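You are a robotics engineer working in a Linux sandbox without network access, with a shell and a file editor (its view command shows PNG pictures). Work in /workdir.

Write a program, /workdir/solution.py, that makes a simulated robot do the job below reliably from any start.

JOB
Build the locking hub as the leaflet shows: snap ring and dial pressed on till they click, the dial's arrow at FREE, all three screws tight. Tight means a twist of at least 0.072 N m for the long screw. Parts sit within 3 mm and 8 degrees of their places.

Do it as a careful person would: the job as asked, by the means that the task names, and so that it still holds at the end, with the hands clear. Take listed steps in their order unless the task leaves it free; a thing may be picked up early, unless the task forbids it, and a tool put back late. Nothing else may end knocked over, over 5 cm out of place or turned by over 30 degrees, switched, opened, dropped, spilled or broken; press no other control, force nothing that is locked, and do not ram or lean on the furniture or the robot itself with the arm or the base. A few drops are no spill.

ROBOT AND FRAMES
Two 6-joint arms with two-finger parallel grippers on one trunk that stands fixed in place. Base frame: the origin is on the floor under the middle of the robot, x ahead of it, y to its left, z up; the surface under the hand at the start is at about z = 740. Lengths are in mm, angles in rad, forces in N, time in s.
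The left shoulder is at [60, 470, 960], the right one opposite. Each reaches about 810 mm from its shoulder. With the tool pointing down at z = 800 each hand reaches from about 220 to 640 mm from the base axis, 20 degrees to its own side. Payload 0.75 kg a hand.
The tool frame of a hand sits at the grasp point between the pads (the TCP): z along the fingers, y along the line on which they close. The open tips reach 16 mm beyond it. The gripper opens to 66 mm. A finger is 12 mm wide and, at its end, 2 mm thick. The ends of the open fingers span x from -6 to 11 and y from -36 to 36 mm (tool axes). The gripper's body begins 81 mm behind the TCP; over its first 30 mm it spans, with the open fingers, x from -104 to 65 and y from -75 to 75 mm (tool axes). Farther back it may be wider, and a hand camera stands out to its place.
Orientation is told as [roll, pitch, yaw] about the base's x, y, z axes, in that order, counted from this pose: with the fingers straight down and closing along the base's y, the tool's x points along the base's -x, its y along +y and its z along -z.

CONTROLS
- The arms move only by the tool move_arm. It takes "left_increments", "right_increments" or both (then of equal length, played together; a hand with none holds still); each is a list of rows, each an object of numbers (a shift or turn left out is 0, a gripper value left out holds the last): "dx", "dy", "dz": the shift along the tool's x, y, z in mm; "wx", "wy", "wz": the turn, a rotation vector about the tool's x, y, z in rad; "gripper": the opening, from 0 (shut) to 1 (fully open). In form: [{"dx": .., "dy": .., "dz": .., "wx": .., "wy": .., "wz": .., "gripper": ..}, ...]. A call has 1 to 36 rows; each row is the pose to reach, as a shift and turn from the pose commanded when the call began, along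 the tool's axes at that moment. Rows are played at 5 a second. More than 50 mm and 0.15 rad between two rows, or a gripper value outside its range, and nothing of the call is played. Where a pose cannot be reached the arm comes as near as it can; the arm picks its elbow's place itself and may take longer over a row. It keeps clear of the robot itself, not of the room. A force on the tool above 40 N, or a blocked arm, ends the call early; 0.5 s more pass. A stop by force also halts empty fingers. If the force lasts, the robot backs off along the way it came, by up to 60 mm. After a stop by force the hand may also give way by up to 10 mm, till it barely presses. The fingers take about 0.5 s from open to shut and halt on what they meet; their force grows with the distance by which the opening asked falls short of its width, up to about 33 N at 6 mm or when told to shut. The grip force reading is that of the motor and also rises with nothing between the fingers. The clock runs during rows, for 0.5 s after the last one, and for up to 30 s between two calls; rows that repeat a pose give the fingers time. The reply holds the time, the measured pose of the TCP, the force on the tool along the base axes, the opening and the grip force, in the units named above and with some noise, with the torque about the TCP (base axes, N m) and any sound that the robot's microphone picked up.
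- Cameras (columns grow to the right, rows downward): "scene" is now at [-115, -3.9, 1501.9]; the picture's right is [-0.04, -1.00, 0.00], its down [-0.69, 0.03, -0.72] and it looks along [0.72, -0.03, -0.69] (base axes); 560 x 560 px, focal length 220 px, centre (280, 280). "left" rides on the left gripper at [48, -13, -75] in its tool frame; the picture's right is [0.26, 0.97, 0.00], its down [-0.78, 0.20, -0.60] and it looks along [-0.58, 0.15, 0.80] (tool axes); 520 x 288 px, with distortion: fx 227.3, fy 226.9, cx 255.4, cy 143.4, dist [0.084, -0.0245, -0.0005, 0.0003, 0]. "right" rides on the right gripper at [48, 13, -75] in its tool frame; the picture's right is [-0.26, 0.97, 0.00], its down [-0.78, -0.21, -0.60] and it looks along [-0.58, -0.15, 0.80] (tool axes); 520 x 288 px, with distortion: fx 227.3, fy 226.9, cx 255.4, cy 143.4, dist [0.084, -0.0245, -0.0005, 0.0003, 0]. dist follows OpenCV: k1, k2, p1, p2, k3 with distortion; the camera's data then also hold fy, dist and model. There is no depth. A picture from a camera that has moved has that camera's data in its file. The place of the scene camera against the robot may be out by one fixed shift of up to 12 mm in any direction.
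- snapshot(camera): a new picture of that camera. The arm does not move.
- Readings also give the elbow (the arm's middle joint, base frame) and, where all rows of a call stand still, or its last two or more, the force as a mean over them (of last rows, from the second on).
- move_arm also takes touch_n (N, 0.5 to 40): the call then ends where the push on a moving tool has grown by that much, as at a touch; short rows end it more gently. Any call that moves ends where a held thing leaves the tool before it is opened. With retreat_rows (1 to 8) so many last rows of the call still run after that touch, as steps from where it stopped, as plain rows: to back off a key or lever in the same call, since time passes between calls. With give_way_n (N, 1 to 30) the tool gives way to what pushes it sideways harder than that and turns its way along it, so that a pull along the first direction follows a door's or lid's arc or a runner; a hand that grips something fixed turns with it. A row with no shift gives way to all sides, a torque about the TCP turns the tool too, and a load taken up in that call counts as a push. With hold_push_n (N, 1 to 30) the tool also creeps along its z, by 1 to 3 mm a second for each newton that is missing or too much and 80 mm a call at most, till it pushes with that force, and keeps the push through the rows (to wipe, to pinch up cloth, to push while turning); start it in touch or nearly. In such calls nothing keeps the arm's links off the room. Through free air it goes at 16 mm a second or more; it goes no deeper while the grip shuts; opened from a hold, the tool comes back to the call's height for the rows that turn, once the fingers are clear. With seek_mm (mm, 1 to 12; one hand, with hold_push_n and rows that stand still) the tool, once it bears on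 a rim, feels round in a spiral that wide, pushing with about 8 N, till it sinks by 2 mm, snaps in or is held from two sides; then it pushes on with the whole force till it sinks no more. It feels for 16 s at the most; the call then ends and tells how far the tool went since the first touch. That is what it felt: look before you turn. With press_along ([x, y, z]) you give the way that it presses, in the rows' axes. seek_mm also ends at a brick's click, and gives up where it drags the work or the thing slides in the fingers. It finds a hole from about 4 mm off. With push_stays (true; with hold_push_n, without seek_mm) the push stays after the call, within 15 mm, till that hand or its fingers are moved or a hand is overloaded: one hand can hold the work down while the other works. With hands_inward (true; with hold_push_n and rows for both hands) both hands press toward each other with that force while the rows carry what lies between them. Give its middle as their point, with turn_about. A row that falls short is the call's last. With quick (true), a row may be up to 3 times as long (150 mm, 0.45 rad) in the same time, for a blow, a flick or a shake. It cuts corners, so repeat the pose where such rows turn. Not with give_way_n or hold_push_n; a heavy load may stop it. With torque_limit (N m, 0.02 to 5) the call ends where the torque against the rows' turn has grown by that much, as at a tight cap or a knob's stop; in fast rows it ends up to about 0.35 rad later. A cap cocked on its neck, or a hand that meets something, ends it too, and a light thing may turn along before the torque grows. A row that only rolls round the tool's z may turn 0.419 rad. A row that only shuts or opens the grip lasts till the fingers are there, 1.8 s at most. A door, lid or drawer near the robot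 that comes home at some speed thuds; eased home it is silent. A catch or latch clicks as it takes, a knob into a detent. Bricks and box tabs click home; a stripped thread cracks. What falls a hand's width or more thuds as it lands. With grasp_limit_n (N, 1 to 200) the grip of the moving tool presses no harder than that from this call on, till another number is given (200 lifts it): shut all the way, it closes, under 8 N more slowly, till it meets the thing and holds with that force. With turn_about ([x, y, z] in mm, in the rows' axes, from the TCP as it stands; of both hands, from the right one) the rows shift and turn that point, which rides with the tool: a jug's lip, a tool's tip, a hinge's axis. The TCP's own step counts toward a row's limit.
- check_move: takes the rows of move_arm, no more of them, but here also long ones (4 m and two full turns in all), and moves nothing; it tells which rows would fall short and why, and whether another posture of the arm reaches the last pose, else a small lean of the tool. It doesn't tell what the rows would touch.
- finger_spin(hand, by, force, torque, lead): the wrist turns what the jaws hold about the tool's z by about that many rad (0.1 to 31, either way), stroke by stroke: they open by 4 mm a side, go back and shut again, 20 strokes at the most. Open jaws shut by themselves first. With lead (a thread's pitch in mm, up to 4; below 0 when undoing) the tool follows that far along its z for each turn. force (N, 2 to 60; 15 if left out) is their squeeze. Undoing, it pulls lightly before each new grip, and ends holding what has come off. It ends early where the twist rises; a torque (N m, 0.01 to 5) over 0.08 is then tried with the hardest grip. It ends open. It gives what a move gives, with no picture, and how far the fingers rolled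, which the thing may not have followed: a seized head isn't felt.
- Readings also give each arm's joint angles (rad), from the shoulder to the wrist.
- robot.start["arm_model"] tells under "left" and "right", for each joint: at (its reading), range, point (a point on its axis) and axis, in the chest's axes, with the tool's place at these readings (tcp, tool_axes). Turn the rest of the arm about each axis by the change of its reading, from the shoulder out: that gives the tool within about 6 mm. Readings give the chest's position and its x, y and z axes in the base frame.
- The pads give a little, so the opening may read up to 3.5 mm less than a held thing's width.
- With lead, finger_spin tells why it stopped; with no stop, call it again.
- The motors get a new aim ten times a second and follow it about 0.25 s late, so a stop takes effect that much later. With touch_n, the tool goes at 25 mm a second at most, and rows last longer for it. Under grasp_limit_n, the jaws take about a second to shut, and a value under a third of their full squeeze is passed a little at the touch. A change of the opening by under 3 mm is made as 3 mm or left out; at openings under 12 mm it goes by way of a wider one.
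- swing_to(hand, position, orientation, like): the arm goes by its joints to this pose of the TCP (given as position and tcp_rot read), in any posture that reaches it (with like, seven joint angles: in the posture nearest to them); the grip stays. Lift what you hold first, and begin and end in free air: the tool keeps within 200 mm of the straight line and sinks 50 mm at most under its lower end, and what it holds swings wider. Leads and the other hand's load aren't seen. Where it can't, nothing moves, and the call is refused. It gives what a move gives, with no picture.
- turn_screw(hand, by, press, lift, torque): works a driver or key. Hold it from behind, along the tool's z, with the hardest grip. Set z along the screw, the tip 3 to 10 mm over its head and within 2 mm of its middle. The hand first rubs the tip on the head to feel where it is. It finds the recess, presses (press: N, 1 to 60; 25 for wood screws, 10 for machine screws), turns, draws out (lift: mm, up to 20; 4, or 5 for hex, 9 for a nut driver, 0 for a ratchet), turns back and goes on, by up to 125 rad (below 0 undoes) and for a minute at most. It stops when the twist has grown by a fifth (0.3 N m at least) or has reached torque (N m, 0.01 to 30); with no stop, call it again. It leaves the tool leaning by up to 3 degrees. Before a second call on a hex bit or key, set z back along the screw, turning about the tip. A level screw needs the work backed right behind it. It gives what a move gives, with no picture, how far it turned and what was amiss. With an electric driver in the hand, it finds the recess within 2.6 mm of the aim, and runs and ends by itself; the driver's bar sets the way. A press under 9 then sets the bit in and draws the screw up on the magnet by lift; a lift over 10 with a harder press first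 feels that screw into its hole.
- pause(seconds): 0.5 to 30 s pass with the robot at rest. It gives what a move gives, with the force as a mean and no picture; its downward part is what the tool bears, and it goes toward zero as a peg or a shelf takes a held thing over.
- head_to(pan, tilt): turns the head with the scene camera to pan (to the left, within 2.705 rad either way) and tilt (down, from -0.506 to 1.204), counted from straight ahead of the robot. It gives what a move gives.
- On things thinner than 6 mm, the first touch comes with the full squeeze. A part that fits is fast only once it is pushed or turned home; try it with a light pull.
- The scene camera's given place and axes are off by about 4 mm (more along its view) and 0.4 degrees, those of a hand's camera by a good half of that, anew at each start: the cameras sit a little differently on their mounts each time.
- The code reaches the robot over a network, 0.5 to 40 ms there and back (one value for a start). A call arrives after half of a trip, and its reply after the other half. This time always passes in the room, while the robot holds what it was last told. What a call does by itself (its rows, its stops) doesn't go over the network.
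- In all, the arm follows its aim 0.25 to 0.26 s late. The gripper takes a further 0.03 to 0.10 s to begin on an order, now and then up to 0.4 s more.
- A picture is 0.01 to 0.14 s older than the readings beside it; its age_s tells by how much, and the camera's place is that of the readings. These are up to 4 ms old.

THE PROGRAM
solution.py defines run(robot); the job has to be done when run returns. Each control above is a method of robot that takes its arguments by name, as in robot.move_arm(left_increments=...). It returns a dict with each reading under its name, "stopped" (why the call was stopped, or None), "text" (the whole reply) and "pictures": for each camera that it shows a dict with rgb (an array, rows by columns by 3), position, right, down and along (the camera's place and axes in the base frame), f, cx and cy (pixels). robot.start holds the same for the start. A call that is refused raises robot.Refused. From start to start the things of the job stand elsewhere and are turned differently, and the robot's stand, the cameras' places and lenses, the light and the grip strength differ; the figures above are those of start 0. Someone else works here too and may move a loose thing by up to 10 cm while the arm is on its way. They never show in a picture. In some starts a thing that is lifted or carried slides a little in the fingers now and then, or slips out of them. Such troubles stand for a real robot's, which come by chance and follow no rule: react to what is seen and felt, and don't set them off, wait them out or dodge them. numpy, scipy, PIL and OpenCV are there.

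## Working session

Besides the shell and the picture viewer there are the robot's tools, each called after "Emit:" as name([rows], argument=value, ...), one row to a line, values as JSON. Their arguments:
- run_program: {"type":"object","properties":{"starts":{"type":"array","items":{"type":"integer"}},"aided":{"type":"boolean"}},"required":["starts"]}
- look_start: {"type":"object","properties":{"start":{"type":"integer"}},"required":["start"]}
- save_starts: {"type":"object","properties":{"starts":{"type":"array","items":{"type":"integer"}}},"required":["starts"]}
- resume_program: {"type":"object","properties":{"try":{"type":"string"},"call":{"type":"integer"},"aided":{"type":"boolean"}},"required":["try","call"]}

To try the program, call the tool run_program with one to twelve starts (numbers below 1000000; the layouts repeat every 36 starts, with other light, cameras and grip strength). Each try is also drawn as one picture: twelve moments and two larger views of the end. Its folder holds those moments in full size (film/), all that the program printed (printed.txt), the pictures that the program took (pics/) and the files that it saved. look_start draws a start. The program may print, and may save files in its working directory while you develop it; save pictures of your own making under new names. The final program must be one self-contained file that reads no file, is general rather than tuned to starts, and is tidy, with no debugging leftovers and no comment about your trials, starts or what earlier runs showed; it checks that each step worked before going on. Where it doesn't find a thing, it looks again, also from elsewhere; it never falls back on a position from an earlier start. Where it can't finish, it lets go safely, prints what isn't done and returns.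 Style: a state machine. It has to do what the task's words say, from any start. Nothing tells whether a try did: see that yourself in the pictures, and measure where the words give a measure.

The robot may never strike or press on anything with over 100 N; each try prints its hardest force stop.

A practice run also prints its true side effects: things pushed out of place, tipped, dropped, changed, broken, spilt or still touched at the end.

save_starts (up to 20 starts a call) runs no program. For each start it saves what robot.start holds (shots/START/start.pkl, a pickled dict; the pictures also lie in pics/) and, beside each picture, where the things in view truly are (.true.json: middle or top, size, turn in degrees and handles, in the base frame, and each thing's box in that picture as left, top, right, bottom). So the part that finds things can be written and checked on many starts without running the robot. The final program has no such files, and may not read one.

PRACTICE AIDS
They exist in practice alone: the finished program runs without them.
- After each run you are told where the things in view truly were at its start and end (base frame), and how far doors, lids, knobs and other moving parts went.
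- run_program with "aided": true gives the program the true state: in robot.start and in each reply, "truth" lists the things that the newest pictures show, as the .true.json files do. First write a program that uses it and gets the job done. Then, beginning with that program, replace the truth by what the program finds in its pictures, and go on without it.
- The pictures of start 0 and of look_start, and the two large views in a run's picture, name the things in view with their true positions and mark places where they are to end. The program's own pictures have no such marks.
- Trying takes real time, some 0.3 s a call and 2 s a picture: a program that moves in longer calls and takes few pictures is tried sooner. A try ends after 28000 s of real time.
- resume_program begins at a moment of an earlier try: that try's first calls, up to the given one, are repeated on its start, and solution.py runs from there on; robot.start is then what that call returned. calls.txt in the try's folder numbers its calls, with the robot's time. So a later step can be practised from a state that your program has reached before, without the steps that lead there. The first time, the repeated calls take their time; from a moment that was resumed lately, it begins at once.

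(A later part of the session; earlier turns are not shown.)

```bash
cd /workdir && cat src/d_camera.py src/d_fit.py src/e_shapes.py
```

```text
# ---------------------------------------------------------------- pictures

LIGHT = np.array([1.0, 1.0, 1.0]) / 3
DARK = -LIGHT
RED = np.array([1.0, -0.5, -0.5])
GREEN = np.array([-0.5, 1.0, -0.5])
YELLOW = np.array([0.5, 0.5, -1.0])
BLUE = np.array([-1.0, 0.0, 1.0])
ANY = np.zeros(3)

FINGER = np.array([[8.3, 0.75, 18.2], [-1.5, 0.3, 17.0], [-23.6, 6.3, -45.0], [17.1, 19.1, -25.0]])
FINGER_HULLS = [
    np.vstack([FINGER, [[-34, 9, -75], [20.5, 26, -42], [18, 7, -36], [20, 34, -70]]]),
    np.array([[18, 7, -36], [25, 8, -46], [28, 9, -56], [27, 10, -66], [18, 26, -36], [25, 26, -46],
              [28, 27, -56], [27, 28, -66], [0, 10, -75], [0, 30, -75]], float)]
HAND_HULLS = [np.array([[x, y, z] for x in (-30, 30) for y in (-75, 75) for z in (-81, -110)], float),
              np.array([[x, y, z] for x, z in ((57, -68), (70, -85), (30, -100), (30, -60)) for y in (-27, 27)], float),
              np.array([[x, y, z] for x in (-104, -40) for y in (-30, 30) for z in (-81, -110)], float)]


def nominal_mount(sign):
    """A hand camera's place in the tool frame, as drawn."""
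    along = unit(np.array([-0.577, -0.1535 * sign, 0.802]))
    right = np.array([-0.2565 * sign, 0.9665, 0.0])
    right = unit(right - along * (right @ along))
    return pose([47.7, 12.6 * sign, -74.8], np.column_stack([right, np.cross(along, right), along]))


def on_fingers(points, width):
    """Points of one finger, put on both fingers at this opening."""
    return [(points + [0, width / 2, 0]) * [1, side, 1] for side in (1, -1)]


class Picture:
    """One picture with its lens, the camera's place, and the pixels that something near hides."""

    def __init__(self, data, place=None):
        self.rgb = data["rgb"].astype(np.float32)
        self.tones = 60 * np.log(self.rgb + 25)
        self.slopes = [ndimage.gaussian_filter(self.tones, (1.3, 1.3, 0), order) for order in ((0, 1, 0), (1, 0, 0))]
        self.focal = np.array([data["f"], data.get("fy", data["f"])])
        self.centre = np.array([data["cx"], data["cy"]])
        self.dist = np.asarray(data.get("dist", np.zeros(5)), float)
        self.blocked = np.zeros(self.rgb.shape[:2], np.uint8)
        if place is None:
            u, _, vt = np.linalg.svd(np.column_stack([data["right"], data["down"], data["along"]]))
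            place = pose(data["position"], u @ vt)
        self.pose = place

    def pixels(self, P):
        """Where points in the camera's frame are seen."""
        z = np.maximum(P[..., 2], 1.0)
        x, y = np.clip(P[..., 0] / z, -1.6, 1.6), np.clip(P[..., 1] / z, -1.6, 1.6)
        k1, k2, p1, p2, k3 = self.dist
        r = x * x + y * y
        g = 1 + np.minimum(r, 2.0) * (k1 + np.minimum(r, 2.0) * (k2 + r * k3))
        u = x * g + 2 * p1 * x * y + p2 * (r + 2 * x * x)
        v = y * g + p1 * (r + 2 * y * y) + 2 * p2 * x * y
        return np.stack([u, v], -1) * self.focal + self.centre

    def project(self, P):
        return self.pixels(apply(inv(self.pose), P))

    def rays(self, uv):
        K = np.array([[self.focal[0], 0, self.centre[0]], [0, self.focal[1], self.centre[1]], [0, 0, 1]])
        xy = cv2.undistortPoints(np.asarray(uv, float).reshape(-1, 1, 2), K, self.dist).reshape(-1, 2)
        return unit(np.c_[xy, np.ones(len(xy))]) @ self.pose[:3, :3].T

    def clear(self, uv):
        rows, cols = self.blocked.shape
        u, v = np.round(uv[..., 0]).astype(int), np.round(uv[..., 1]).astype(int)
        inside = (u > 2) & (u < cols - 3) & (v > 2) & (v < rows - 3)
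        return inside & (self.blocked[np.clip(v, 0, rows - 1), np.clip(u, 0, cols - 1)] == 0)

    def cover(self, points, margin=2):
        """Marks what the hull of these points hides."""
        a, b = np.triu_indices(len(points), 1)
        dense = np.vstack([points[a] + t * (points[b] - points[a]) for t in (0, 0.25, 0.5, 0.75, 1)])
        hull = cv2.convexHull(np.round(self.project(dense)).astype(np.int32))
        cv2.fillConvexPoly(self.blocked, hull, 1)
        cv2.polylines(self.blocked, [hull], True, 1, 2 * margin)


def sample(image, uv):
    uv = uv.astype(np.float32)
    return cv2.remap(image, uv[..., 0], uv[..., 1], cv2.INTER_LINEAR, borderMode=cv2.BORDER_REPLICATE)


# ---------------------------------------------------------------- shapes and their fitting
#
# An edge sample is a row of four vectors: its point, the direction of the edge, the direction that
# leads off the face that it bounds, and the tone by which that face stands out from what is beside it.

def polygon(radius, centre=(0, 0), n=None):
    """Corners that run anticlockwise round a circle and close on the first."""
    n = n or int(np.clip(2.6 * radius, 16, 110))
    angles = np.arange(n + 1) * 2 * np.pi / n
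    return np.c_[np.cos(angles), np.sin(angles)] * radius / np.cos(np.pi / n) + centre[:2]


def rectangle(half_x, half_y, centre=(0, 0)):
    return np.array([[1, 1], [-1, 1], [-1, -1], [1, -1], [1, 1]]) * [half_x, half_y] + np.array(centre, float)


def segment(a, b, out, tone, n):
    a, b = np.array(a, float), np.array(b, float)
    t = (np.arange(n)[:, None] + 0.5) / n
    return np.c_[a + t * (b - a), np.tile(np.r_[unit(b - a), out, tone], (n, 1))]


def rim(corners, z, tone, step=2.0, hole=False):
    """Level edges through corners that run anticlockwise round a face, or round a hole in it."""
    corners = np.c_[np.array(corners, float), np.full(len(corners), z)]
    return np.vstack([segment(a, b, unit(np.cross(b - a, -UP if hole else UP)), tone, max(1, int(norm(b - a) / step)))
                      for a, b in zip(corners, corners[1:])])


def circle(radius, z, tone, centre=(0, 0), hole=False):
    return rim(polygon(radius, centre), z, tone, hole=hole)


def tube(outer, z0, z1, inner=0.0, centre=(0, 0)):
    return np.array([centre[0], centre[1], outer, inner, z0, z1], float)


class Wall:
    """An upright wall round a convex solid or a bore. Which of its edges show depends on the eye."""

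    def __init__(self, corners, z0, z1, tone, bevel=0.3, foot=True, top=True, brow=None, hole=False, step=2.0):
        self.corners, self.z0, self.z1, self.tone, self.hole, self.step = corners, z0, z1, tone, hole, step
        self.rims = []
        for wanted, z, way in ((foot, z0, -1), (top, z1, 1)):
            edges = rim(corners, z, tone, step, hole)
            edges[:, :3] -= bevel * (edges[:, 6:9] + way * UP)
            self.rims += [(edges, z, way)] * wanted
        if brow is not None:
            edges = rim(corners, z1, brow, step, hole)
            edges[:, :3] -= 2 * bevel * edges[:, 6:9]
            self.rims.append((edges, z1, -1))

    def outline(self, eye):
        found = [edges[(((eye - edges[:, :3]) * edges[:, 6:9]).sum(1) > 0) != ((eye[2] - z) * way > 0)]
                 for edges, z, way in self.rims]
        to = self.corners[:-1] - eye[:2]
        middle = to.mean(0)
        bearing = np.arctan2(to @ [-middle[1], middle[0]], to @ middle)
        if not self.hole and np.ptp(bearing) < 2.2:
            for k, side in ((bearing.argmax(), 1), (bearing.argmin(), -1)):
                found.append(segment([*self.corners[k], self.z0 + 1], [*self.corners[k], self.z1 - 1],
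                                     side * unit(np.cross(UP, [*to[k], 0])), self.tone,
                                     int(max(3, 1.5 * (self.z1 - self.z0) / self.step))))
        return found


class Shape:
    """A thing's fixed edges, its walls, and the tubes by which it hides what lies behind it."""

    def __init__(self, edges=(), walls=(), tubes=()):
        self.edges, self.walls, self.tubes = list(edges), list(walls), np.array(tubes).reshape(-1, 6)

    def outline(self, eye):
        edges = np.vstack([np.zeros((0, 12)), *self.edges, *(e for wall in self.walls for e in wall.outline(eye))])
        return edges[~self.hides(edges[:, :3], eye)]

    def hides(self, P, eye):
        """Which points cannot be seen from the eye."""
        x, y, outer, inner, z0, z1 = self.tubes.T
        ray = unit(eye - P)[:, :, None]
        climb = np.where(abs(ray[:, 2]) < 1e-6, 1e-6, ray[:, 2])
        first, last = np.sort([(z0 - P[:, 2:]) / climb, (z1 - P[:, 2:]) / climb], 0)
        first, u, v = np.maximum(first, 0.5), P[:, :1] - x, P[:, 1:2] - y
        nearest = np.clip(-(u * ray[:, 0] + v * ray[:, 1]) / (1.000001 - climb ** 2), first, last)
        r = [np.hypot(u + t * ray[:, 0], v + t * ray[:, 1]) for t in (nearest, first, last)]
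        return ((first < last) & (r[0] < outer) & (np.maximum(r[1], r[2]) > inner)).any(1)


class Thing:
    """A shape at a pose."""

    def __init__(self, shape, pose):
        self.shape, self.pose = shape, pose


def project_edges(picture, T, edges):
    """Edge samples in a picture, and the directions along and across them. T is in the camera's frame."""
    P = apply(T, edges[:, :3])
    uv = picture.pixels(P)
    along = unit(picture.pixels(P + 0.1 * edges[:, 3:6] @ T[:3, :3].T) - uv)
    across = np.c_[along[:, 1], -along[:, 0]]
    off_face = picture.pixels(P + 0.1 * edges[:, 6:9] @ T[:3, :3].T) - uv
    return uv, along, across * np.where((off_face * across).sum(1) < 0, -1, 1)[:, None]


def edge_strength(slope, edges):
    """How well slopes of tone (samples, places, channels) agree with what each edge sample expects."""
    unsigned = np.sqrt((slope @ LIGHT) ** 2 + 0.6 * (slope @ BLUE) ** 2)
    return np.where(edges[:, 9:].any(1)[:, None], -np.einsum("nsc,nc->ns", slope, edges[:, 9:]), unsigned)


class Match:
    """The steps in tone that lie across a thing's edge samples in one picture."""

    def __init__(self, picture, T, edges, reach):
        uv, along, across = project_edges(picture, T, edges)
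        steps = np.arange(-reach - 1.5, reach + 1.51, 0.5)
        line = uv[:, None] + steps[:, None] * across[:, None]
        profile = sum(sample(picture.tones, line + k * along[:, None]) for k in (-0.8, 0, 0.8)) / 3
        strength = edge_strength(2 * ndimage.gaussian_filter1d(profile, 1.2, axis=1, order=1, mode="nearest"), edges)
        middle = strength[:, 1:-1]
        peaks = (middle >= strength[:, :-2]) & (middle > strength[:, 2:]) & (middle > 1.5) & picture.clear(line[:, 1:-1])
        merit = np.where(peaks, np.sqrt(abs(middle)) * np.exp(-0.5 * (steps[1:-1] / (0.9 * reach)) ** 2), 0)
        rows, best = np.arange(len(uv)), merit.argmax(1) + 1
        before, peak, after = (strength[rows, best + k] for k in (-1, 0, 1))
        offset = steps[best] + 0.25 * (before - after) / np.minimum(before - 2 * peak + after, -1e-6)
        seen = picture.clear(uv)
        found = seen & (merit.max(1) > 0)
        self.picture, self.seen, self.points, self.across = picture, int(seen.sum()), edges[found, :3], across[found]
        self.targets, self.weights = (uv + across * offset[:, None])[found], np.minimum(peak[found] / 7, 1)

    def weigh(self, T, scale):
        """What the match tells of a small motion of the thing, and where it pulls it."""
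        P = apply(T, self.points)
        miss = ((self.targets - self.picture.pixels(P)) * self.across).sum(1)
        gain = self.across * self.picture.focal / P[:, 2:]
        push = np.c_[gain, -(gain * P[:, :2]).sum(1) / P[:, 2]] @ T[:3, :3]
        J = np.c_[push, np.cross(self.points, push)]
        trust = self.weights / (1 + (miss / scale) ** 2) ** 2
        self.merit = float((np.sqrt(self.weights) / (1 + miss ** 4)).sum())
        return J.T @ (J * trust[:, None]), J.T @ (trust * miss)


def doubt(sigmas, node=None, about=None):
    """The covariance of a pose from its doubts in mm and rad: along its own axes, or those of another frame."""
    A = np.eye(6) if node is None else adjoint(inv(node.pose) @ about)
    return A @ np.diag(np.square(sigmas)) @ A.T


class Fit:
    """Fits things to pictures. Those things and cameras whose doubt is given move; the others stay.

    `riding` names the camera that a thing is carried with. `hiding` lists things that only hide the others.
    """

    def __init__(self, things, pictures, doubts, reaches=(5, 3, 2), starts=(), riding=(), hiding=()):
        self.poses = {node: node.pose for node in (*things, *pictures, *hiding)}
        self.poses.update(starts)
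        self.slots = {node: slice(6 * k, 6 * k + 6) for k, node in enumerate(doubts)}
        for reach in reaches:
            views = [(picture, thing, self.visible(thing, picture, (*things, *hiding)))
                     for picture in pictures for thing in things]
            self.matches = {(picture, thing): Match(picture, self.between(picture, thing), edges, reach)
                            for picture, thing, edges in views if len(edges)}
            for k in range(4):
                self.settle(doubts, dict(riding), max(0.5, 0.35 * reach * 0.7 ** k))

    def between(self, a, b):
        return inv(self.poses[a]) @ self.poses[b]

    def visible(self, thing, picture, others):
        edges = thing.shape.outline(self.between(thing, picture)[:3, 3])
        for other in others:
            if other is not thing:
                edges = edges[~other.shape.hides(apply(self.between(other, thing), edges[:, :3]),
                                                 self.between(other, picture)[:3, 3])]
        return edges

    def settle(self, doubts, riding, scale):
        """One step toward the poses that agree best with the matches and with what was believed."""
        ties = [(*pair, *match.weigh(self.between(*pair), scale)) for pair, match in self.matches.items()]
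        for node, covariance in doubts.items():
            carrier, information = riding.get(node), np.linalg.inv(covariance)
            believed = self.poses[carrier] @ inv(carrier.pose) @ node.pose if carrier else node.pose
            ties.append((carrier, node, information, -information @ untwist(inv(believed) @ self.poses[node])))
        self.information, total = np.zeros((6 * len(doubts),) * 2), np.zeros(6 * len(doubts))
        for a, b, information, pull in ties:
            A = np.zeros((6, len(total)))
            if a in self.slots:
                A[:, self.slots[a]] = -adjoint(self.between(b, a))
            if b in self.slots:
                A[:, self.slots[b]] = np.eye(6)
            self.information += A.T @ information @ A
            total += A.T @ pull
        step = np.linalg.solve(self.information, total)
        for node, slot in self.slots.items():
            self.poses[node] = self.poses[node] @ twist(step[slot])

    def covariance(self, node):
        return np.linalg.inv(self.information)[self.slots[node], self.slots[node]]

    def score(self, *nodes):
        """The share of the edges in view that were found in their places: of all, of a thing, or in a picture."""
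        matches = [match for pair, match in self.matches.items() if all(node in pair for node in nodes)]
        return sum(match.merit for match in matches) / max(sum(match.seen for match in matches), 20)


def agreement(shape, picture, T, shifts):
    """How well the outline of a shape at pose T lies on the picture's edges, for each of some shifts."""
    edges = shape.outline(apply(inv(T), picture.pose[:3, 3]))
    edges = edges[::1 + len(edges) * len(shifts) // 150000]
    across = project_edges(picture, inv(picture.pose) @ T, edges)[2]
    uv = picture.project(apply(T, edges[:, :3])[:, None] + shifts)
    slope = sum(sample(picture.slopes[k], uv) * across[:, k, None, None] for k in (0, 1))
    clear = picture.clear(uv)
    return (np.clip(edge_strength(slope, edges) / 4, -0.3, 1) * clear).sum(0) / np.maximum(clear.sum(0), len(edges) / 2)


def peaks(shape, picture, guesses, span, count):
    """The likeliest poses of a shape among those that lie within `span` mm beside some guesses."""
    step = max(norm(guesses[0][:3, 3] - picture.pose[:3, 3]) / 150.0, span / 40.0)
    ticks = np.arange(-int(span / step), int(span / step) + 1) * step
    shifts, found = np.array([[x, y, 0.0] for x in ticks for y in ticks]), []
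    for guess in guesses:
        value = agreement(shape, picture, guess, shifts).reshape(len(ticks), -1)
        found += [(value.flat[k], shifted(guess, shifts[k]))
                  for k in np.flatnonzero(value == ndimage.maximum_filter(value, 5))]
    return [T for _, T in sorted(found, key=lambda peak: -peak[0])[:count]]


def best_turns(shape, pictures, T, period, count=2):
    """The likeliest turns of a shape about its own axis."""
    turns = [T @ pose(R=rot_z(a)) for a in np.arange(0, period, 0.06)]
    merit = [sum(agreement(shape, picture, S, np.zeros((1, 3)))[0] for picture in pictures) for S in turns]
    best = np.flatnonzero(merit == ndimage.maximum_filter1d(merit, 5, mode="wrap"))
    return [turns[k] for k in sorted(best, key=lambda k: -merit[k])[:count]]


def refine(shape, pictures, T, sigmas, reaches=(5, 3, 2), hiding=()):
    """The score and the pose of a shape that is fitted from a guess."""
    thing = Thing(shape, T)
    fit = Fit([thing], pictures, {thing: doubt(sigmas)}, reaches, hiding=hiding)
    return fit.score(), fit.poses[thing]


def spot(shape, pictures, guesses, span, sigmas, period=0.0, tries=3, hiding=()):
    """Finds a shape near one of some guesses, at any turn if its look repeats only after `period`."""
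    starts = peaks(shape, pictures[-1], guesses, span, tries)
    if period:
        centred = [refine(shape, pictures, T, np.r_[sigmas[:5], 1e-3], (4, 2), hiding)[1] for T in starts]
        starts = [S for T in centred for S in best_turns(shape, pictures, T, period)]
    return max((refine(shape, pictures, T, sigmas, hiding=hiding) for T in starts), key=lambda found: found[0])


def fit_mount(data, sign, width):
    """A hand camera's true place on its hand, from the outline of the fingers."""
    near, far, back, outer = FINGER
    one = [(0.85 * near + 0.15 * far, 0.85 * far + 0.15 * near, [0, -1, 1], 8),
           (0.97 * far + 0.03 * back, back, [-1, -1, 0], 25), (0.95 * near + 0.05 * outer, outer, [1, 0, 0.3], 25)]
    edges = [segment(*on_fingers(np.array([a, b]), width)[k], np.array(out) * [1, side, 1], DARK, n)
             for a, b, out, n in one for k, side in enumerate((1, -1))]
    fingers, picture = Thing(Shape(edges), inv(nominal_mount(sign))), Picture(data, np.eye(4))
    fits = [Fit([fingers], [picture], {fingers: doubt([3, 3, 3, 0.004, 0.004, 0.004])}, (8, 5, 3, 2),
                {fingers: fingers.pose @ pose([x, y, 0])}) for x, y in ((0, 0), (2, 0), (-2, 0), (0, 2), (0, -2))]
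    best = max(fits, key=Fit.score)
    return best.score(), inv(best.poses[fingers])


# ---------------------------------------------------------------- the parts of the hub
#
# A part's frame lies in the middle of its underside, with its axes as the base's once it is fitted.
# The base's frame lies in the middle of the flange's top.

FLANGE = 770.0
BOLT_CIRCLE = 37.5
SCREW_PLACES = [polar(BOLT_CIRCLE, np.radians(a)) for a in (0, 130, -130)]
PIN_PLACES = [polar(BOLT_CIRCLE, np.radians(a)) for a in (45, -45)]
ARROW = [(1.55, -12.2), (1.55, 7.7), (4.5, 7.7), (0, 20.1), (-4.5, 7.7), (-1.55, 7.7), (-1.55, -12.2), (1.55, -12.2)]


def holes(radius, z, places):
    return [circle(radius, z, LIGHT, place, hole=True) for place in places]


def tabs(inner, outer, half, z, tone, hole=False):
    """The outline of two lugs or keyways, to the left and to the right."""
    corners = np.array([(half, inner), (half, outer), (-half, outer), (-half, inner)])
    return [rim(side * corners, z, tone, 1.0, hole) for side in (1, -1)]


def between_tabs(edges):
    return edges[abs(edges[:, 0]) > 5.5]


def ring(outer, inner, height, tone, bevel):
    return Shape(walls=[Wall(polygon(outer), 0, height, tone, bevel),
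                        Wall(polygon(inner), 0, height, tone + 0.5 * LIGHT, bevel, brow=LIGHT, hole=True)],
                 tubes=[tube(outer - 1, 0.5, height - 0.5, inner + 0.8)])


BASE = Shape([*holes(2.45, 0, SCREW_PLACES), *holes(4.05, 0, PIN_PLACES), circle(6.75, 33.1, ANY),
              *[circle(5.1, -18.2, LIGHT, corner) for corner in rectangle(46.35, 58.4)[:4]]],
             [Wall(rectangle(58.6, 70.75), -29, -22, DARK, 0.4, step=4.0),
              Wall(polygon(48.05), -22, 0, ANY, 0.0, foot=False, brow=ANY)],
             [tube(47.0, -22, -0.5), tube(9.5, 0, 24), tube(7.5, 0, 32)])
PIN = Shape(walls=[Wall(polygon(3.95), 0, 26, DARK, 0.7)], tubes=[tube(3.3, 0.8, 25.2)])
WASHER = ring(19.0, 11.5, 4, YELLOW, 0.35)
GEAR = Shape([rim([polar(11.65, k * np.pi / 3 + np.pi / 6)[:2] for k in range(7)], 20, LIGHT, 1.5, hole=True)],
             [Wall(polygon(18.65), 0, 20, DARK, 0.5)], [tube(17.5, 0.6, 19.4, 12.5)])
SNAP_RING = ring(14.0, 8.45, 6, YELLOW, 0.3)
SPRING = Shape(walls=[Wall(polygon(24.35), 0.5, 26, BLUE, 0.0), Wall(polygon(20.4), 0.5, 26, BLUE, 0.0, hole=True)],
               tubes=[tube(23.5, 1, 25, 21.5)])
BODY = Shape([circle(44.9, 34, LIGHT), between_tabs(circle(30.1, 34, LIGHT, hole=True)), *holes(2.95, 34, SCREW_PLACES),
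              *holes(3.95, 34, PIN_PLACES), *tabs(31.5, 35.05, 3.95, 34, LIGHT, hole=True)],
             [Wall(polygon(45.05), 0, 34, ANY, 0.5, top=False)], [tube(44.2, 0.6, 33.5, 30.8)])
CLUTCH = Shape(walls=[Wall(polygon(29.5), 0.8, 14, YELLOW, 0.0),
                      *[Wall(rectangle(3.6, 2.9, (0, y)), 0.8, 14, YELLOW, 0.0, step=1.5) for y in (-30.9, 30.9)]],
               tubes=[tube(28.9, 1.2, 13.6, 18), *[tube(2.8, 1.2, 13.6, centre=(0, y)) for y in (-30.5, 30.5)]])
CAM = Shape([circle(6.7, 26, ANY)],
            [Wall(polygon(27.0), 8, 14, LIGHT), Wall(polygon(7.0), 14, 26, ANY, foot=False, top=False)],
            [tube(26.3, 8.5, 13.5), tube(6.4, 13, 25.5)])
COVER = Shape([circle(7.5, 20, ANY, hole=True), *holes(2.95, 20, SCREW_PLACES), circle(3.0, 20, GREEN, (0, 30.7)),
               circle(3.0, 20, RED, (0, -30.7))],
              [Wall(polygon(45.0), 0.6, 20, DARK, 0.05, brow=ANY)], [tube(44.2, 1.0, 19.5, 8.0)])
SCREW = Shape(walls=[Wall(polygon(4.1), 60, 64, ANY, 0.6), Wall(polygon(2.4), 0, 60, ANY, top=False)],
              tubes=[tube(3.4, 60.7, 63.3)])
DIAL = Shape([rim(ARROW, 25, LIGHT, 1.3)],
             [Wall(polygon(26.5), 1.0, 8, RED), Wall(rectangle(6.15, 21.75), 8, 25, RED, 0.4, foot=False)],
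             [tube(25.7, 1.5, 7.5), *[tube(5.7, 7, 24.3, centre=(0, y)) for y in np.linspace(-15.5, 15.5, 9)]])


class Part(Thing):
    """A loose part, how it is gripped, and where it goes. Its pose is where it was last seen.

    period: the turn after which it looks the same (0 if round). span: its width between the fingers.
    aside: how far from its axis the fingers close. low: how far above its underside the fingertips end.
    avoid: how far the fingers must keep round from its lugs or keyways. mate: the shape that it is aimed by.
    entry, free, seat: how high over the flange it meets its mate, is let go, and is at home.
    push: the most force that it is lowered with. force: the most that it is pressed home with.
    """

    def __init__(self, name, shape, radius, height, span, low, entry, free, seat, period=0.0, aside=0.0, avoid=0.0,
                 place=(0, 0), mate=BASE, squeeze=200.0, spare=7.0, push=3.0, force=8.0):
        super().__init__(shape, None)
        self.name, self.radius, self.height, self.period, self.mate = name, radius, height, period, mate
        self.span, self.low, self.aside, self.avoid, self.squeeze = span, low, aside, avoid, squeeze
        self.entry, self.free, self.seat, self.push, self.force = entry, free, seat, push, force
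        self.opening = min(span + 2 * spare, OPENING)
        self.home = pose([place[0], place[1], seat])

    def hull(self, T):
        return apply(T, [polar(self.radius, a, z) for a in np.arange(12) * np.pi / 6 for z in (0, self.height)])


def list_parts():
    """The parts in the leaflet's order."""
    return [*[Part("dowel pin", PIN, 4, 26, 8, 15, 0, -8, -11, place=place, push=13.0, force=30.0) for place in PIN_PLACES],
            Part("bronze thrust washer", WASHER, 19, 4, 38, -2.5, 24, 5, 0),
            Part("drive gear", GEAR, 19, 20, 38, 8, 33, 6, 4, period=np.pi / 3, push=6.0),
            Part("snap ring", SNAP_RING, 14, 6, 28, -0.5, 33, 27.5, 25, force=36.0),
            Part("return spring", SPRING, 24.5, 26, 49, 15, 26, 2, 0, squeeze=12.0),
            Part("hub body", BODY, 45, 34, 15, 22, 15, 5, 0, period=2 * np.pi, aside=37.2, avoid=0.45),
            Part("clutch ring", CLUTCH, 33.5, 14, 59, 7.5, 34, 28.5, 26, period=np.pi, avoid=0.45, mate=BODY),
            Part("nylon cam", CAM, 27, 26, 14, 16, 40, 34, 32, mate=CLUTCH),
            Part("hub cover", COVER, 45, 20, 37.5, 15.5, 44, 44, 34, period=2 * np.pi, aside=25.7, spare=3.0, mate=BODY),
            *[Part("long screw", SCREW, 4.5, 64, 8.5, 57, 54, 1, -6, place=place, mate=COVER) for place in SCREW_PLACES],
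            Part("hub dial", DIAL, 26.5, 25, 12.5, 11, 58, 54, 54, period=2 * np.pi, mate=CAM, push=6.0, force=36.0)]
```

```bash
cd /workdir && cat src/f_plan.py src/h_work.py
```

```text
# ---------------------------------------------------------------- room and grips

HEADINGS = np.radians(np.arange(0, 360, 10))
LEANS = np.array([0.0, 0.1, 0.2, 0.28, 0.35, 0.42, 0.48, 0.54, 0.6, 0.66, 0.72, 0.78, 0.86, 0.94])

# Points on the hand, each with the room that it needs.
FINGER_POINTS = np.array([[x, y, 17.6 - s, 0.5 + 0.06 * s] for s in (0, 4, 9, 15, 23, 33, 45, 60, 80)
                          for x in np.linspace(-1.5 - 0.36 * s, 8.3 + 0.2 * s, 3)
                          for y in (0.09 * s, min(2 + 0.4 * s, 24.0))])
BODY_POINTS = np.array([[x, y, -81, 5] for x in (-30, 0, 30) for y in np.arange(-75, 76, 15)]
                       + [[x, y, z, 4] for x, z in ((57, -68), (70, -85)) for y in (-27, -13, 0, 13, 27)]
                       + [[x, y, -81, 5] for x in (-104, -80, -55) for y in (-30, 0, 30)], float)
PAD = np.array([[x, 0, 18.2 - 0.122 * (8.3 - x) - s] for s in np.arange(0, 9, 0.5)
                for x in np.linspace(-1.5 - 0.36 * s, 8.3 + 0.2 * s, 21)])


def hand_points(opening):
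    fingers = [np.c_[points, FINGER_POINTS[:, 3]] for points in on_fingers(FINGER_POINTS[:, :3], opening)]
    return np.vstack([*fingers, BODY_POINTS])


def block(T, top, radius=0.0, half=(0, 0)):
    """Something that stands on the table: a box with rounded corners, or a cylinder."""
    return np.array([T[0, 3], T[1, 3], yaw_of(T), half[0], half[1], radius, top])


def gaps(P, blocks):
    """The distances from points to blocks; below zero inside."""
    x, y, yaw, half_x, half_y, radius, top = np.array(blocks).T
    dx, dy = P[..., :1] - x, P[..., 1:2] - y
    u = abs(dx * np.cos(yaw) + dy * np.sin(yaw)) - half_x
    v = abs(dy * np.cos(yaw) - dx * np.sin(yaw)) - half_y
    side = np.hypot(np.maximum(u, 0), np.maximum(v, 0)) + np.minimum(np.maximum(u, v), 0) - radius
    over = P[..., 2:3] - top
    return np.hypot(np.maximum(side, 0), np.maximum(over, 0)) + np.minimum(np.maximum(side, over), 0)


def clearance(T, points, blocks):
    """The room that is left round the hand at poses T."""
    blocks = np.array(blocks)
    near = gaps(T[..., :3, 3].reshape(-1, 3), blocks).min(0)
    P = np.einsum("...ij,pj->...pi", T[..., :3, :3], points[:, :3]) + T[..., None, :3, 3]
    return (gaps(P, blocks[near <= max(160.0, near.min())]).min(-1) - points[:, 3]).min(-1)


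def grip_pose(part, heading, lean, side=1):
    """The tool's pose in a part's frame, with the lowest few millimetres of the pads on the part's sides."""
    pad = PAD @ tool_axes(0, lean).T
    lowest = pad[:, 2].min()
    middle = pad[pad[:, 2] < lowest + 4.0, 0].mean()
    return pose(rot_z(heading) @ [-middle, side * part.aside, part.low - lowest], tool_axes(heading, lean))


def all_grips(part):
    """A part's grips, by heading and then by side and lean, and what each is worth in itself."""
    sides = (1, -1) if part.aside else (1,)
    grips = np.array([[grip_pose(part, heading, lean, side) for side in sides for lean in LEANS] for heading in HEADINGS])
    allowed = np.where(abs(wrap(HEADINGS, np.pi)) >= part.avoid, 0.0, -9.0)
    return grips, allowed[:, None] - 0.5 * np.tile(LEANS, len(sides)) ** 2


def ease(arm, T, lift, points, blocks, close=()):
    """How comfortable working poses are, from 0 up to 2, or -1 where they will not do.

    The hand has to reach `lift` mm higher too. It should have room to `blocks`, and must not touch those in `close`.
    """
    slack = np.minimum(arm.slack(T), arm.slack(shifted(T, UP * lift)) + 3.0)
    room, reached = np.full(slack.shape, -1.0), slack >= 0
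    if reached.any():
        room[reached] = clearance(T[reached], points, blocks)
        if len(close):
            room[reached] = np.where(clearance(T[reached], points, close) < 0, -1.0, room[reached])
    return np.where(room < 0, -1.0, np.sqrt(np.clip(slack / 28.0, 0, 1)) + np.sqrt(np.clip(room / 10.0, 0, 1)))


def viewpoints(arm, target, distance, blocks, leans=(0.0, 0.15, 0.3, 0.45, 0.6, 0.75)):
    """Poses from which the hand's camera sees a point just beyond the open fingers, with their headings."""
    sight = unit(np.array([-17.0, 0.0, 50.0]) - arm.mount[:3, 3])
    points, views = hand_points(OPENING), []
    for lean in leans:
        for turn in np.arange(-1.2, 1.21, 0.2):
            R = tool_axes(arm.azimuth(target) + turn, lean)
            T = pose(target - R @ (arm.mount[:3, 3] + distance * sight), R)
            if arm.slack(T) > 6 and clearance(T, points, blocks) > 12:
                views.append((turn, lean, T))
    return views


def watch_pose(arm, R, target, distance, blocks):
    """The pose with these axes from which the camera sees a point between the fingers, backed off till there is room."""
    sight = unit(np.array([10.0, 0.0, 52.0]) - arm.mount[:3, 3])
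    T, points = pose(target - R @ (arm.mount[:3, 3] + distance * sight), R), hand_points(OPENING)
    for _ in range(30):
        if clearance(T, points, blocks) > 8:
            break
        T = shifted(T, UP * 2 - 2 * R[:, 2])
    return arm.raised(T, 0)


# ---------------------------------------------------------------- the bench

OFFSET_DOUBT = np.array([0.03, 0.015, 0.02, 0.035, 0.04, 0.035, 8.0, 8.0, 5.0])
SIGHTING_DOUBT = [0.25, 0.25, 0.3, 0.003, 0.003, 0.002]
SEEN = 0.55


class Hold:
    """A part in a hand, with its pose in the tool's frame."""

    def __init__(self, part, pose, width):
        self.part, self.pose, self.width = part, pose, width


class Move:
    """How a part is taken next, and where to: to a spot on the table, or, with none, to the hub at some turn."""

    def __init__(self, worth, arm, grip, turn, spot=None):
        self.worth, self.arm, self.grip, self.turn, self.spot = worth, arm, grip, turn, spot


class Bench:
    """What is known of the bench and of the arms' errors, and the ways that the hands can take over it."""

    def __init__(self, robot):
        self.arms = [Arm(robot, "left"), Arm(robot, "right")]
        self.parts, self.fitted = list_parts(), []
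        self.base, self.fixtures, self.sightings = Thing(BASE, None), [], []
        self.holder = None

    def other(self, arm):
        return self.arms[1 - self.arms.index(arm)]

    # -- room

    def outline(self, part, shrink=0.0):
        hull = part.hull(part.pose)
        middle = hull.mean(0)
        return block(pose(middle), hull[:, 2].max() - shrink, np.hypot(*(hull - middle)[:, :2].T).max() - shrink)

    def surroundings(self, without=None):
        """All that the hands have to keep clear of, but for the hub."""
        loose = [part for part in self.parts if part is not without and part.pose is not None and part not in self.fitted]
        return [block(pose([500, 0, 0]), TABLE, half=(900, 900)), *self.fixtures, *map(self.outline, loose)]

    def hub(self, shrink=0.0):
        """The hub as far as it is built."""
        if self.base.pose is None:
            return []
        T = self.base.pose
        return [block(T, FLANGE - 18, half=(59, 71)), block(T, FLANGE - shrink, 48), block(T, FLANGE + 33 - shrink, 9),
                *[self.outline(part, shrink) for part in self.fitted]]

    def blocks(self, without=None):
        return self.surroundings(without) + self.hub()

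    def travel(self, arm, T, opening=None):
        """Takes a hand to a pose, over everything on the way."""
        points, blocks = hand_points(max(arm.width, opening or 0)), self.blocks(arm.held and arm.held.part)
        if arm.held:
            points = np.vstack([points, np.c_[arm.held.part.hull(arm.held.pose), np.full(24, 2.0)]])
        wanted, routes = min(22.0, clearance(np.array([arm.tool, T]), points, blocks).min() + 5.0), []
        for level in (0, *range(810, 1021, 30)):
            up, over = arm.raised(arm.tool, level), arm.raised(T, level)
            across = arm.joint_path(arm.joints(up), arm.joints(over))
            room = clearance(np.array([arm.true_pose(q) for q in across]), points, blocks).min()
            routes.append((min(room, 22.0 if level else wanted), -level, up, across, over))
            if room >= 22.0:
                break
        _, _, up, across, over = max(routes, key=lambda route: route[:2])
        if arm.follow(arm.line_path(arm.tool, up, 25.0) + across + arm.line_path(over, T, 20.0), opening):
            raise Trouble("the hand was stopped on its way")

    def park(self, arm):
        self.travel(arm, pose([300, -400 * arm.sign, 980], tool_axes(0.2 * arm.sign, 0)))

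    def use(self, arm):
        """Clears the other hand out of this one's way."""
        other = self.other(arm)
        if other.tool[1, 3] * -other.sign < 370 or other.tool[2, 3] < 940:
            self.park(other)

    # -- the hub, and the arms' errors

    def landmarks(self):
        """What the hub is known by in a picture, and the rest of it."""
        marks = [part for part in self.fitted if part.shape in (BODY, CLUTCH, CAM, COVER)]
        return [self.base, *marks], [part for part in self.fitted if part not in marks]

    def locate(self, arm, picture, q, span, sigmas, hiding=()):
        """Finds the hub in a picture taken with joints q, and takes that into the estimate of the arms' errors."""
        marks, rest = self.landmarks()
        doubts = {picture: doubt(sigmas, picture, self.base.pose)}
        starts = [self.base.pose @ inv(T) @ picture.pose for T in peaks(BASE, picture, [self.base.pose], span, 4)]
        fit = max((Fit(marks, [picture], doubts, (8, 5, 3, 2), {picture: start}, hiding=[*rest, *hiding])
                   for start in starts), key=Fit.score)
        say('  hub', arm.side, 'pic', picture.index, 'score %.2f' % fit.score(), untwist(inv(self.base.pose) @ picture.pose @ inv(fit.poses[picture]) @ self.base.pose) * DEG)
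        note(fit)
        if fit.score() < SEEN:
            return None
        picture.pose = fit.poses[picture]
        covariance = 0.3 * fit.covariance(picture) + doubt(SIGHTING_DOUBT, picture, self.base.pose)
        self.sightings.append((arm, q, inv(picture.pose) @ self.base.pose, np.linalg.inv(np.linalg.cholesky(covariance))))
        return picture.pose

    def calibrate(self, base_doubt=1e-3):
        """Finds the arms' errors, and the base's place if that is in doubt, from all sightings of the hub."""
        base = np.r_[self.base.pose[:2, 3], yaw_of(self.base.pose)]
        scale, believed = np.r_[OFFSET_DOUBT, OFFSET_DOUBT, base_doubt * np.array([1, 1, 0.01])], np.r_[np.zeros(18), base]

        def misses(x):
            self.base.pose = pose([x[18], x[19], FLANGE], rot_z(x[20]))
            for arm, offsets in zip(self.arms, (x[:9], x[9:18])):
                arm.offsets, arm.trim = offsets, np.eye(4)
            world = inv(self.base.pose)
            return np.concatenate([(x - believed) / scale] + [weight @ untwist(seen @ world @ arm.true_pose(q) @ arm.mount)
                                                              for arm, q, seen, weight in self.sightings])

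        start = np.r_[self.arms[0].offsets, self.arms[1].offsets, base]
        left = misses(least_squares(misses, start, x_scale=scale, loss="soft_l1", f_scale=2.0, max_nfev=12).x)
        say('  calibrated', len(self.sightings), 'rms %.2f' % np.sqrt((left[21:] ** 2).mean()), *[arm.offsets * np.r_[[100] * 6, 1, 1, 1] for arm in self.arms], self.base.pose[:2, 3])
        for arm in self.arms:
            arm.set_trim(np.eye(4))

    # -- plans

    def spots(self, part):
        """Free places on the table: the roomiest near each of a few handy points."""
        grid = self.bare
        room = gaps(grid, self.blocks(part)[1:]).min(1) - part.radius
        room = np.minimum(room, self.margin - part.radius - 15.0)
        wishes = self.base.pose[:3, 3] * [1, 0, 1] + [[-150, y, 0] for y in (0, 90, -90, 220, -220, 380, -380)]
        merits = [np.minimum(room, 45) - 0.3 * np.linalg.norm(grid - wish, axis=1) - 1e6 * (room < 14) for wish in wishes]
        return [pose(grid[k]) for k in sorted({int(merit.argmax()) for merit in merits}) if room[k] >= 14]

    def route(self, part):
        """The first move of the best way to bring a part home: at once, or set down once or twice on the way."""
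        (grips, worth), n = all_grips(part), len(HEADINGS)
        outside, hub = self.surroundings(part), self.hub(1.5)

        def table(T, lift, opening):
            return np.array([ease(arm, T @ grips, lift, hand_points(opening), outside, hub) for arm in self.arms])

        def turned(E):
            return np.array([np.roll(E, -k, 1) for k in range(n)])

        def both(A, B):
            return np.where(np.minimum(A, B) < 0, -9, np.minimum(A, B) + 0.15 * np.maximum(A, B) + worth)

        def best(value, step=1, spot=None):
            k, side, heading, j = np.unravel_index(value.argmax(), value.shape)
            return Move(value.max(), self.arms[side], grips[heading, j], HEADINGS[k * step], spot)

        here, step = table(part.pose, self.lift(part) + 5, part.opening), max(1, round(part.period / HEADINGS[1]))
        homes = turned(table(self.goal(part, part.free), part.entry - part.free + 25, part.span + 4))[::step]
        moves = [best(both(here, homes), step)]
        if moves[0].worth < 1.6:
            spots = self.spots(part)
            tables = [turned(table(spot, 30, part.opening)) for spot in spots]
            last = [both(E, homes.max(0)).max((1, 2, 3)) for E in tables]
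            for spot, E, end in zip(spots, tables, last):
                first, further = both(here, E), [(E, end), max(zip(tables, last), key=lambda pair: pair[1].max())]
                later = np.array([max(np.minimum(both(A, B).max((1, 2, 3)), e).max() for B, e in further) for A in E])
                for cost, onward in ((0.35, end[:, None, None, None]), (0.7, later[:, None, None, None])):
                    moves.append(best(np.minimum(first, onward) + 0.1 * (first + onward - 4) - cost, spot=spot))
        return max(moves, key=lambda move: move.worth)

    def lift(self, part):
        """How far a part must rise to be clear of what it stands in or on."""
        blocks = np.array(self.blocks(part))
        under = gaps(np.r_[part.pose[:2, 3], TABLE - 1], blocks) < 0
        return max(20.0, blocks[under, 6].max() + 8.0 - part.pose[2, 3])

    def goal(self, part, height, turn=0.0):
        """The pose of a part that is lined up with its mate, at a height over the flange."""
        mate = next((other for other in self.fitted if other.shape is part.mate), self.base)
        frame = self.base.pose if mate is self.base else mate.pose @ inv(mate.home)
        place = apply(frame, [*part.home[:2, 3], part.entry])
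        return pose([place[0], place[1], FLANGE + height], rot_z(yaw_of(self.base.pose) + turn))

    def post(self, arm, target):
        """Where the other hand can best watch this one at work on a point."""
        eye, points, blocks = self.other(arm), hand_points(OPENING)[::2, :3], self.blocks(arm.held and arm.held.part)
        hand = apply(arm.tool, points)
        hand, spindle, posts = np.vstack([hand, hand + UP * 50, hand - UP * 25]), [self.hub()[2]], []
        for distance in (200, 225, 250):
            for turn, lean, T in viewpoints(eye, (target + self.base.pose[:3, 3]) / 2, distance, blocks):
                room = np.linalg.norm(apply(T, points)[:, None] - hand, axis=2).min()
                ray = unit(apply(T, eye.mount[:3, 3]) - target)
                crosswise = abs(unit(ray[:2]) @ arm.tool[:2, 1])
                hidden = gaps(target + ray * np.arange(15, 60, 5)[:, None], spindle).min() < 8 < norm((target - self.base.pose[:3, 3])[:2])
                posts.append((min(room, 62) / 10 + 2 * crosswise - 2 * hidden - 2 * abs(lean - 0.45) - 0.4 * abs(turn) - distance / 80, T, (room, turn, lean, distance)))
        best = max(posts, key=lambda post: post[0])
        say('  post', eye.side, np.array(best[2]))
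        return best[1]
```

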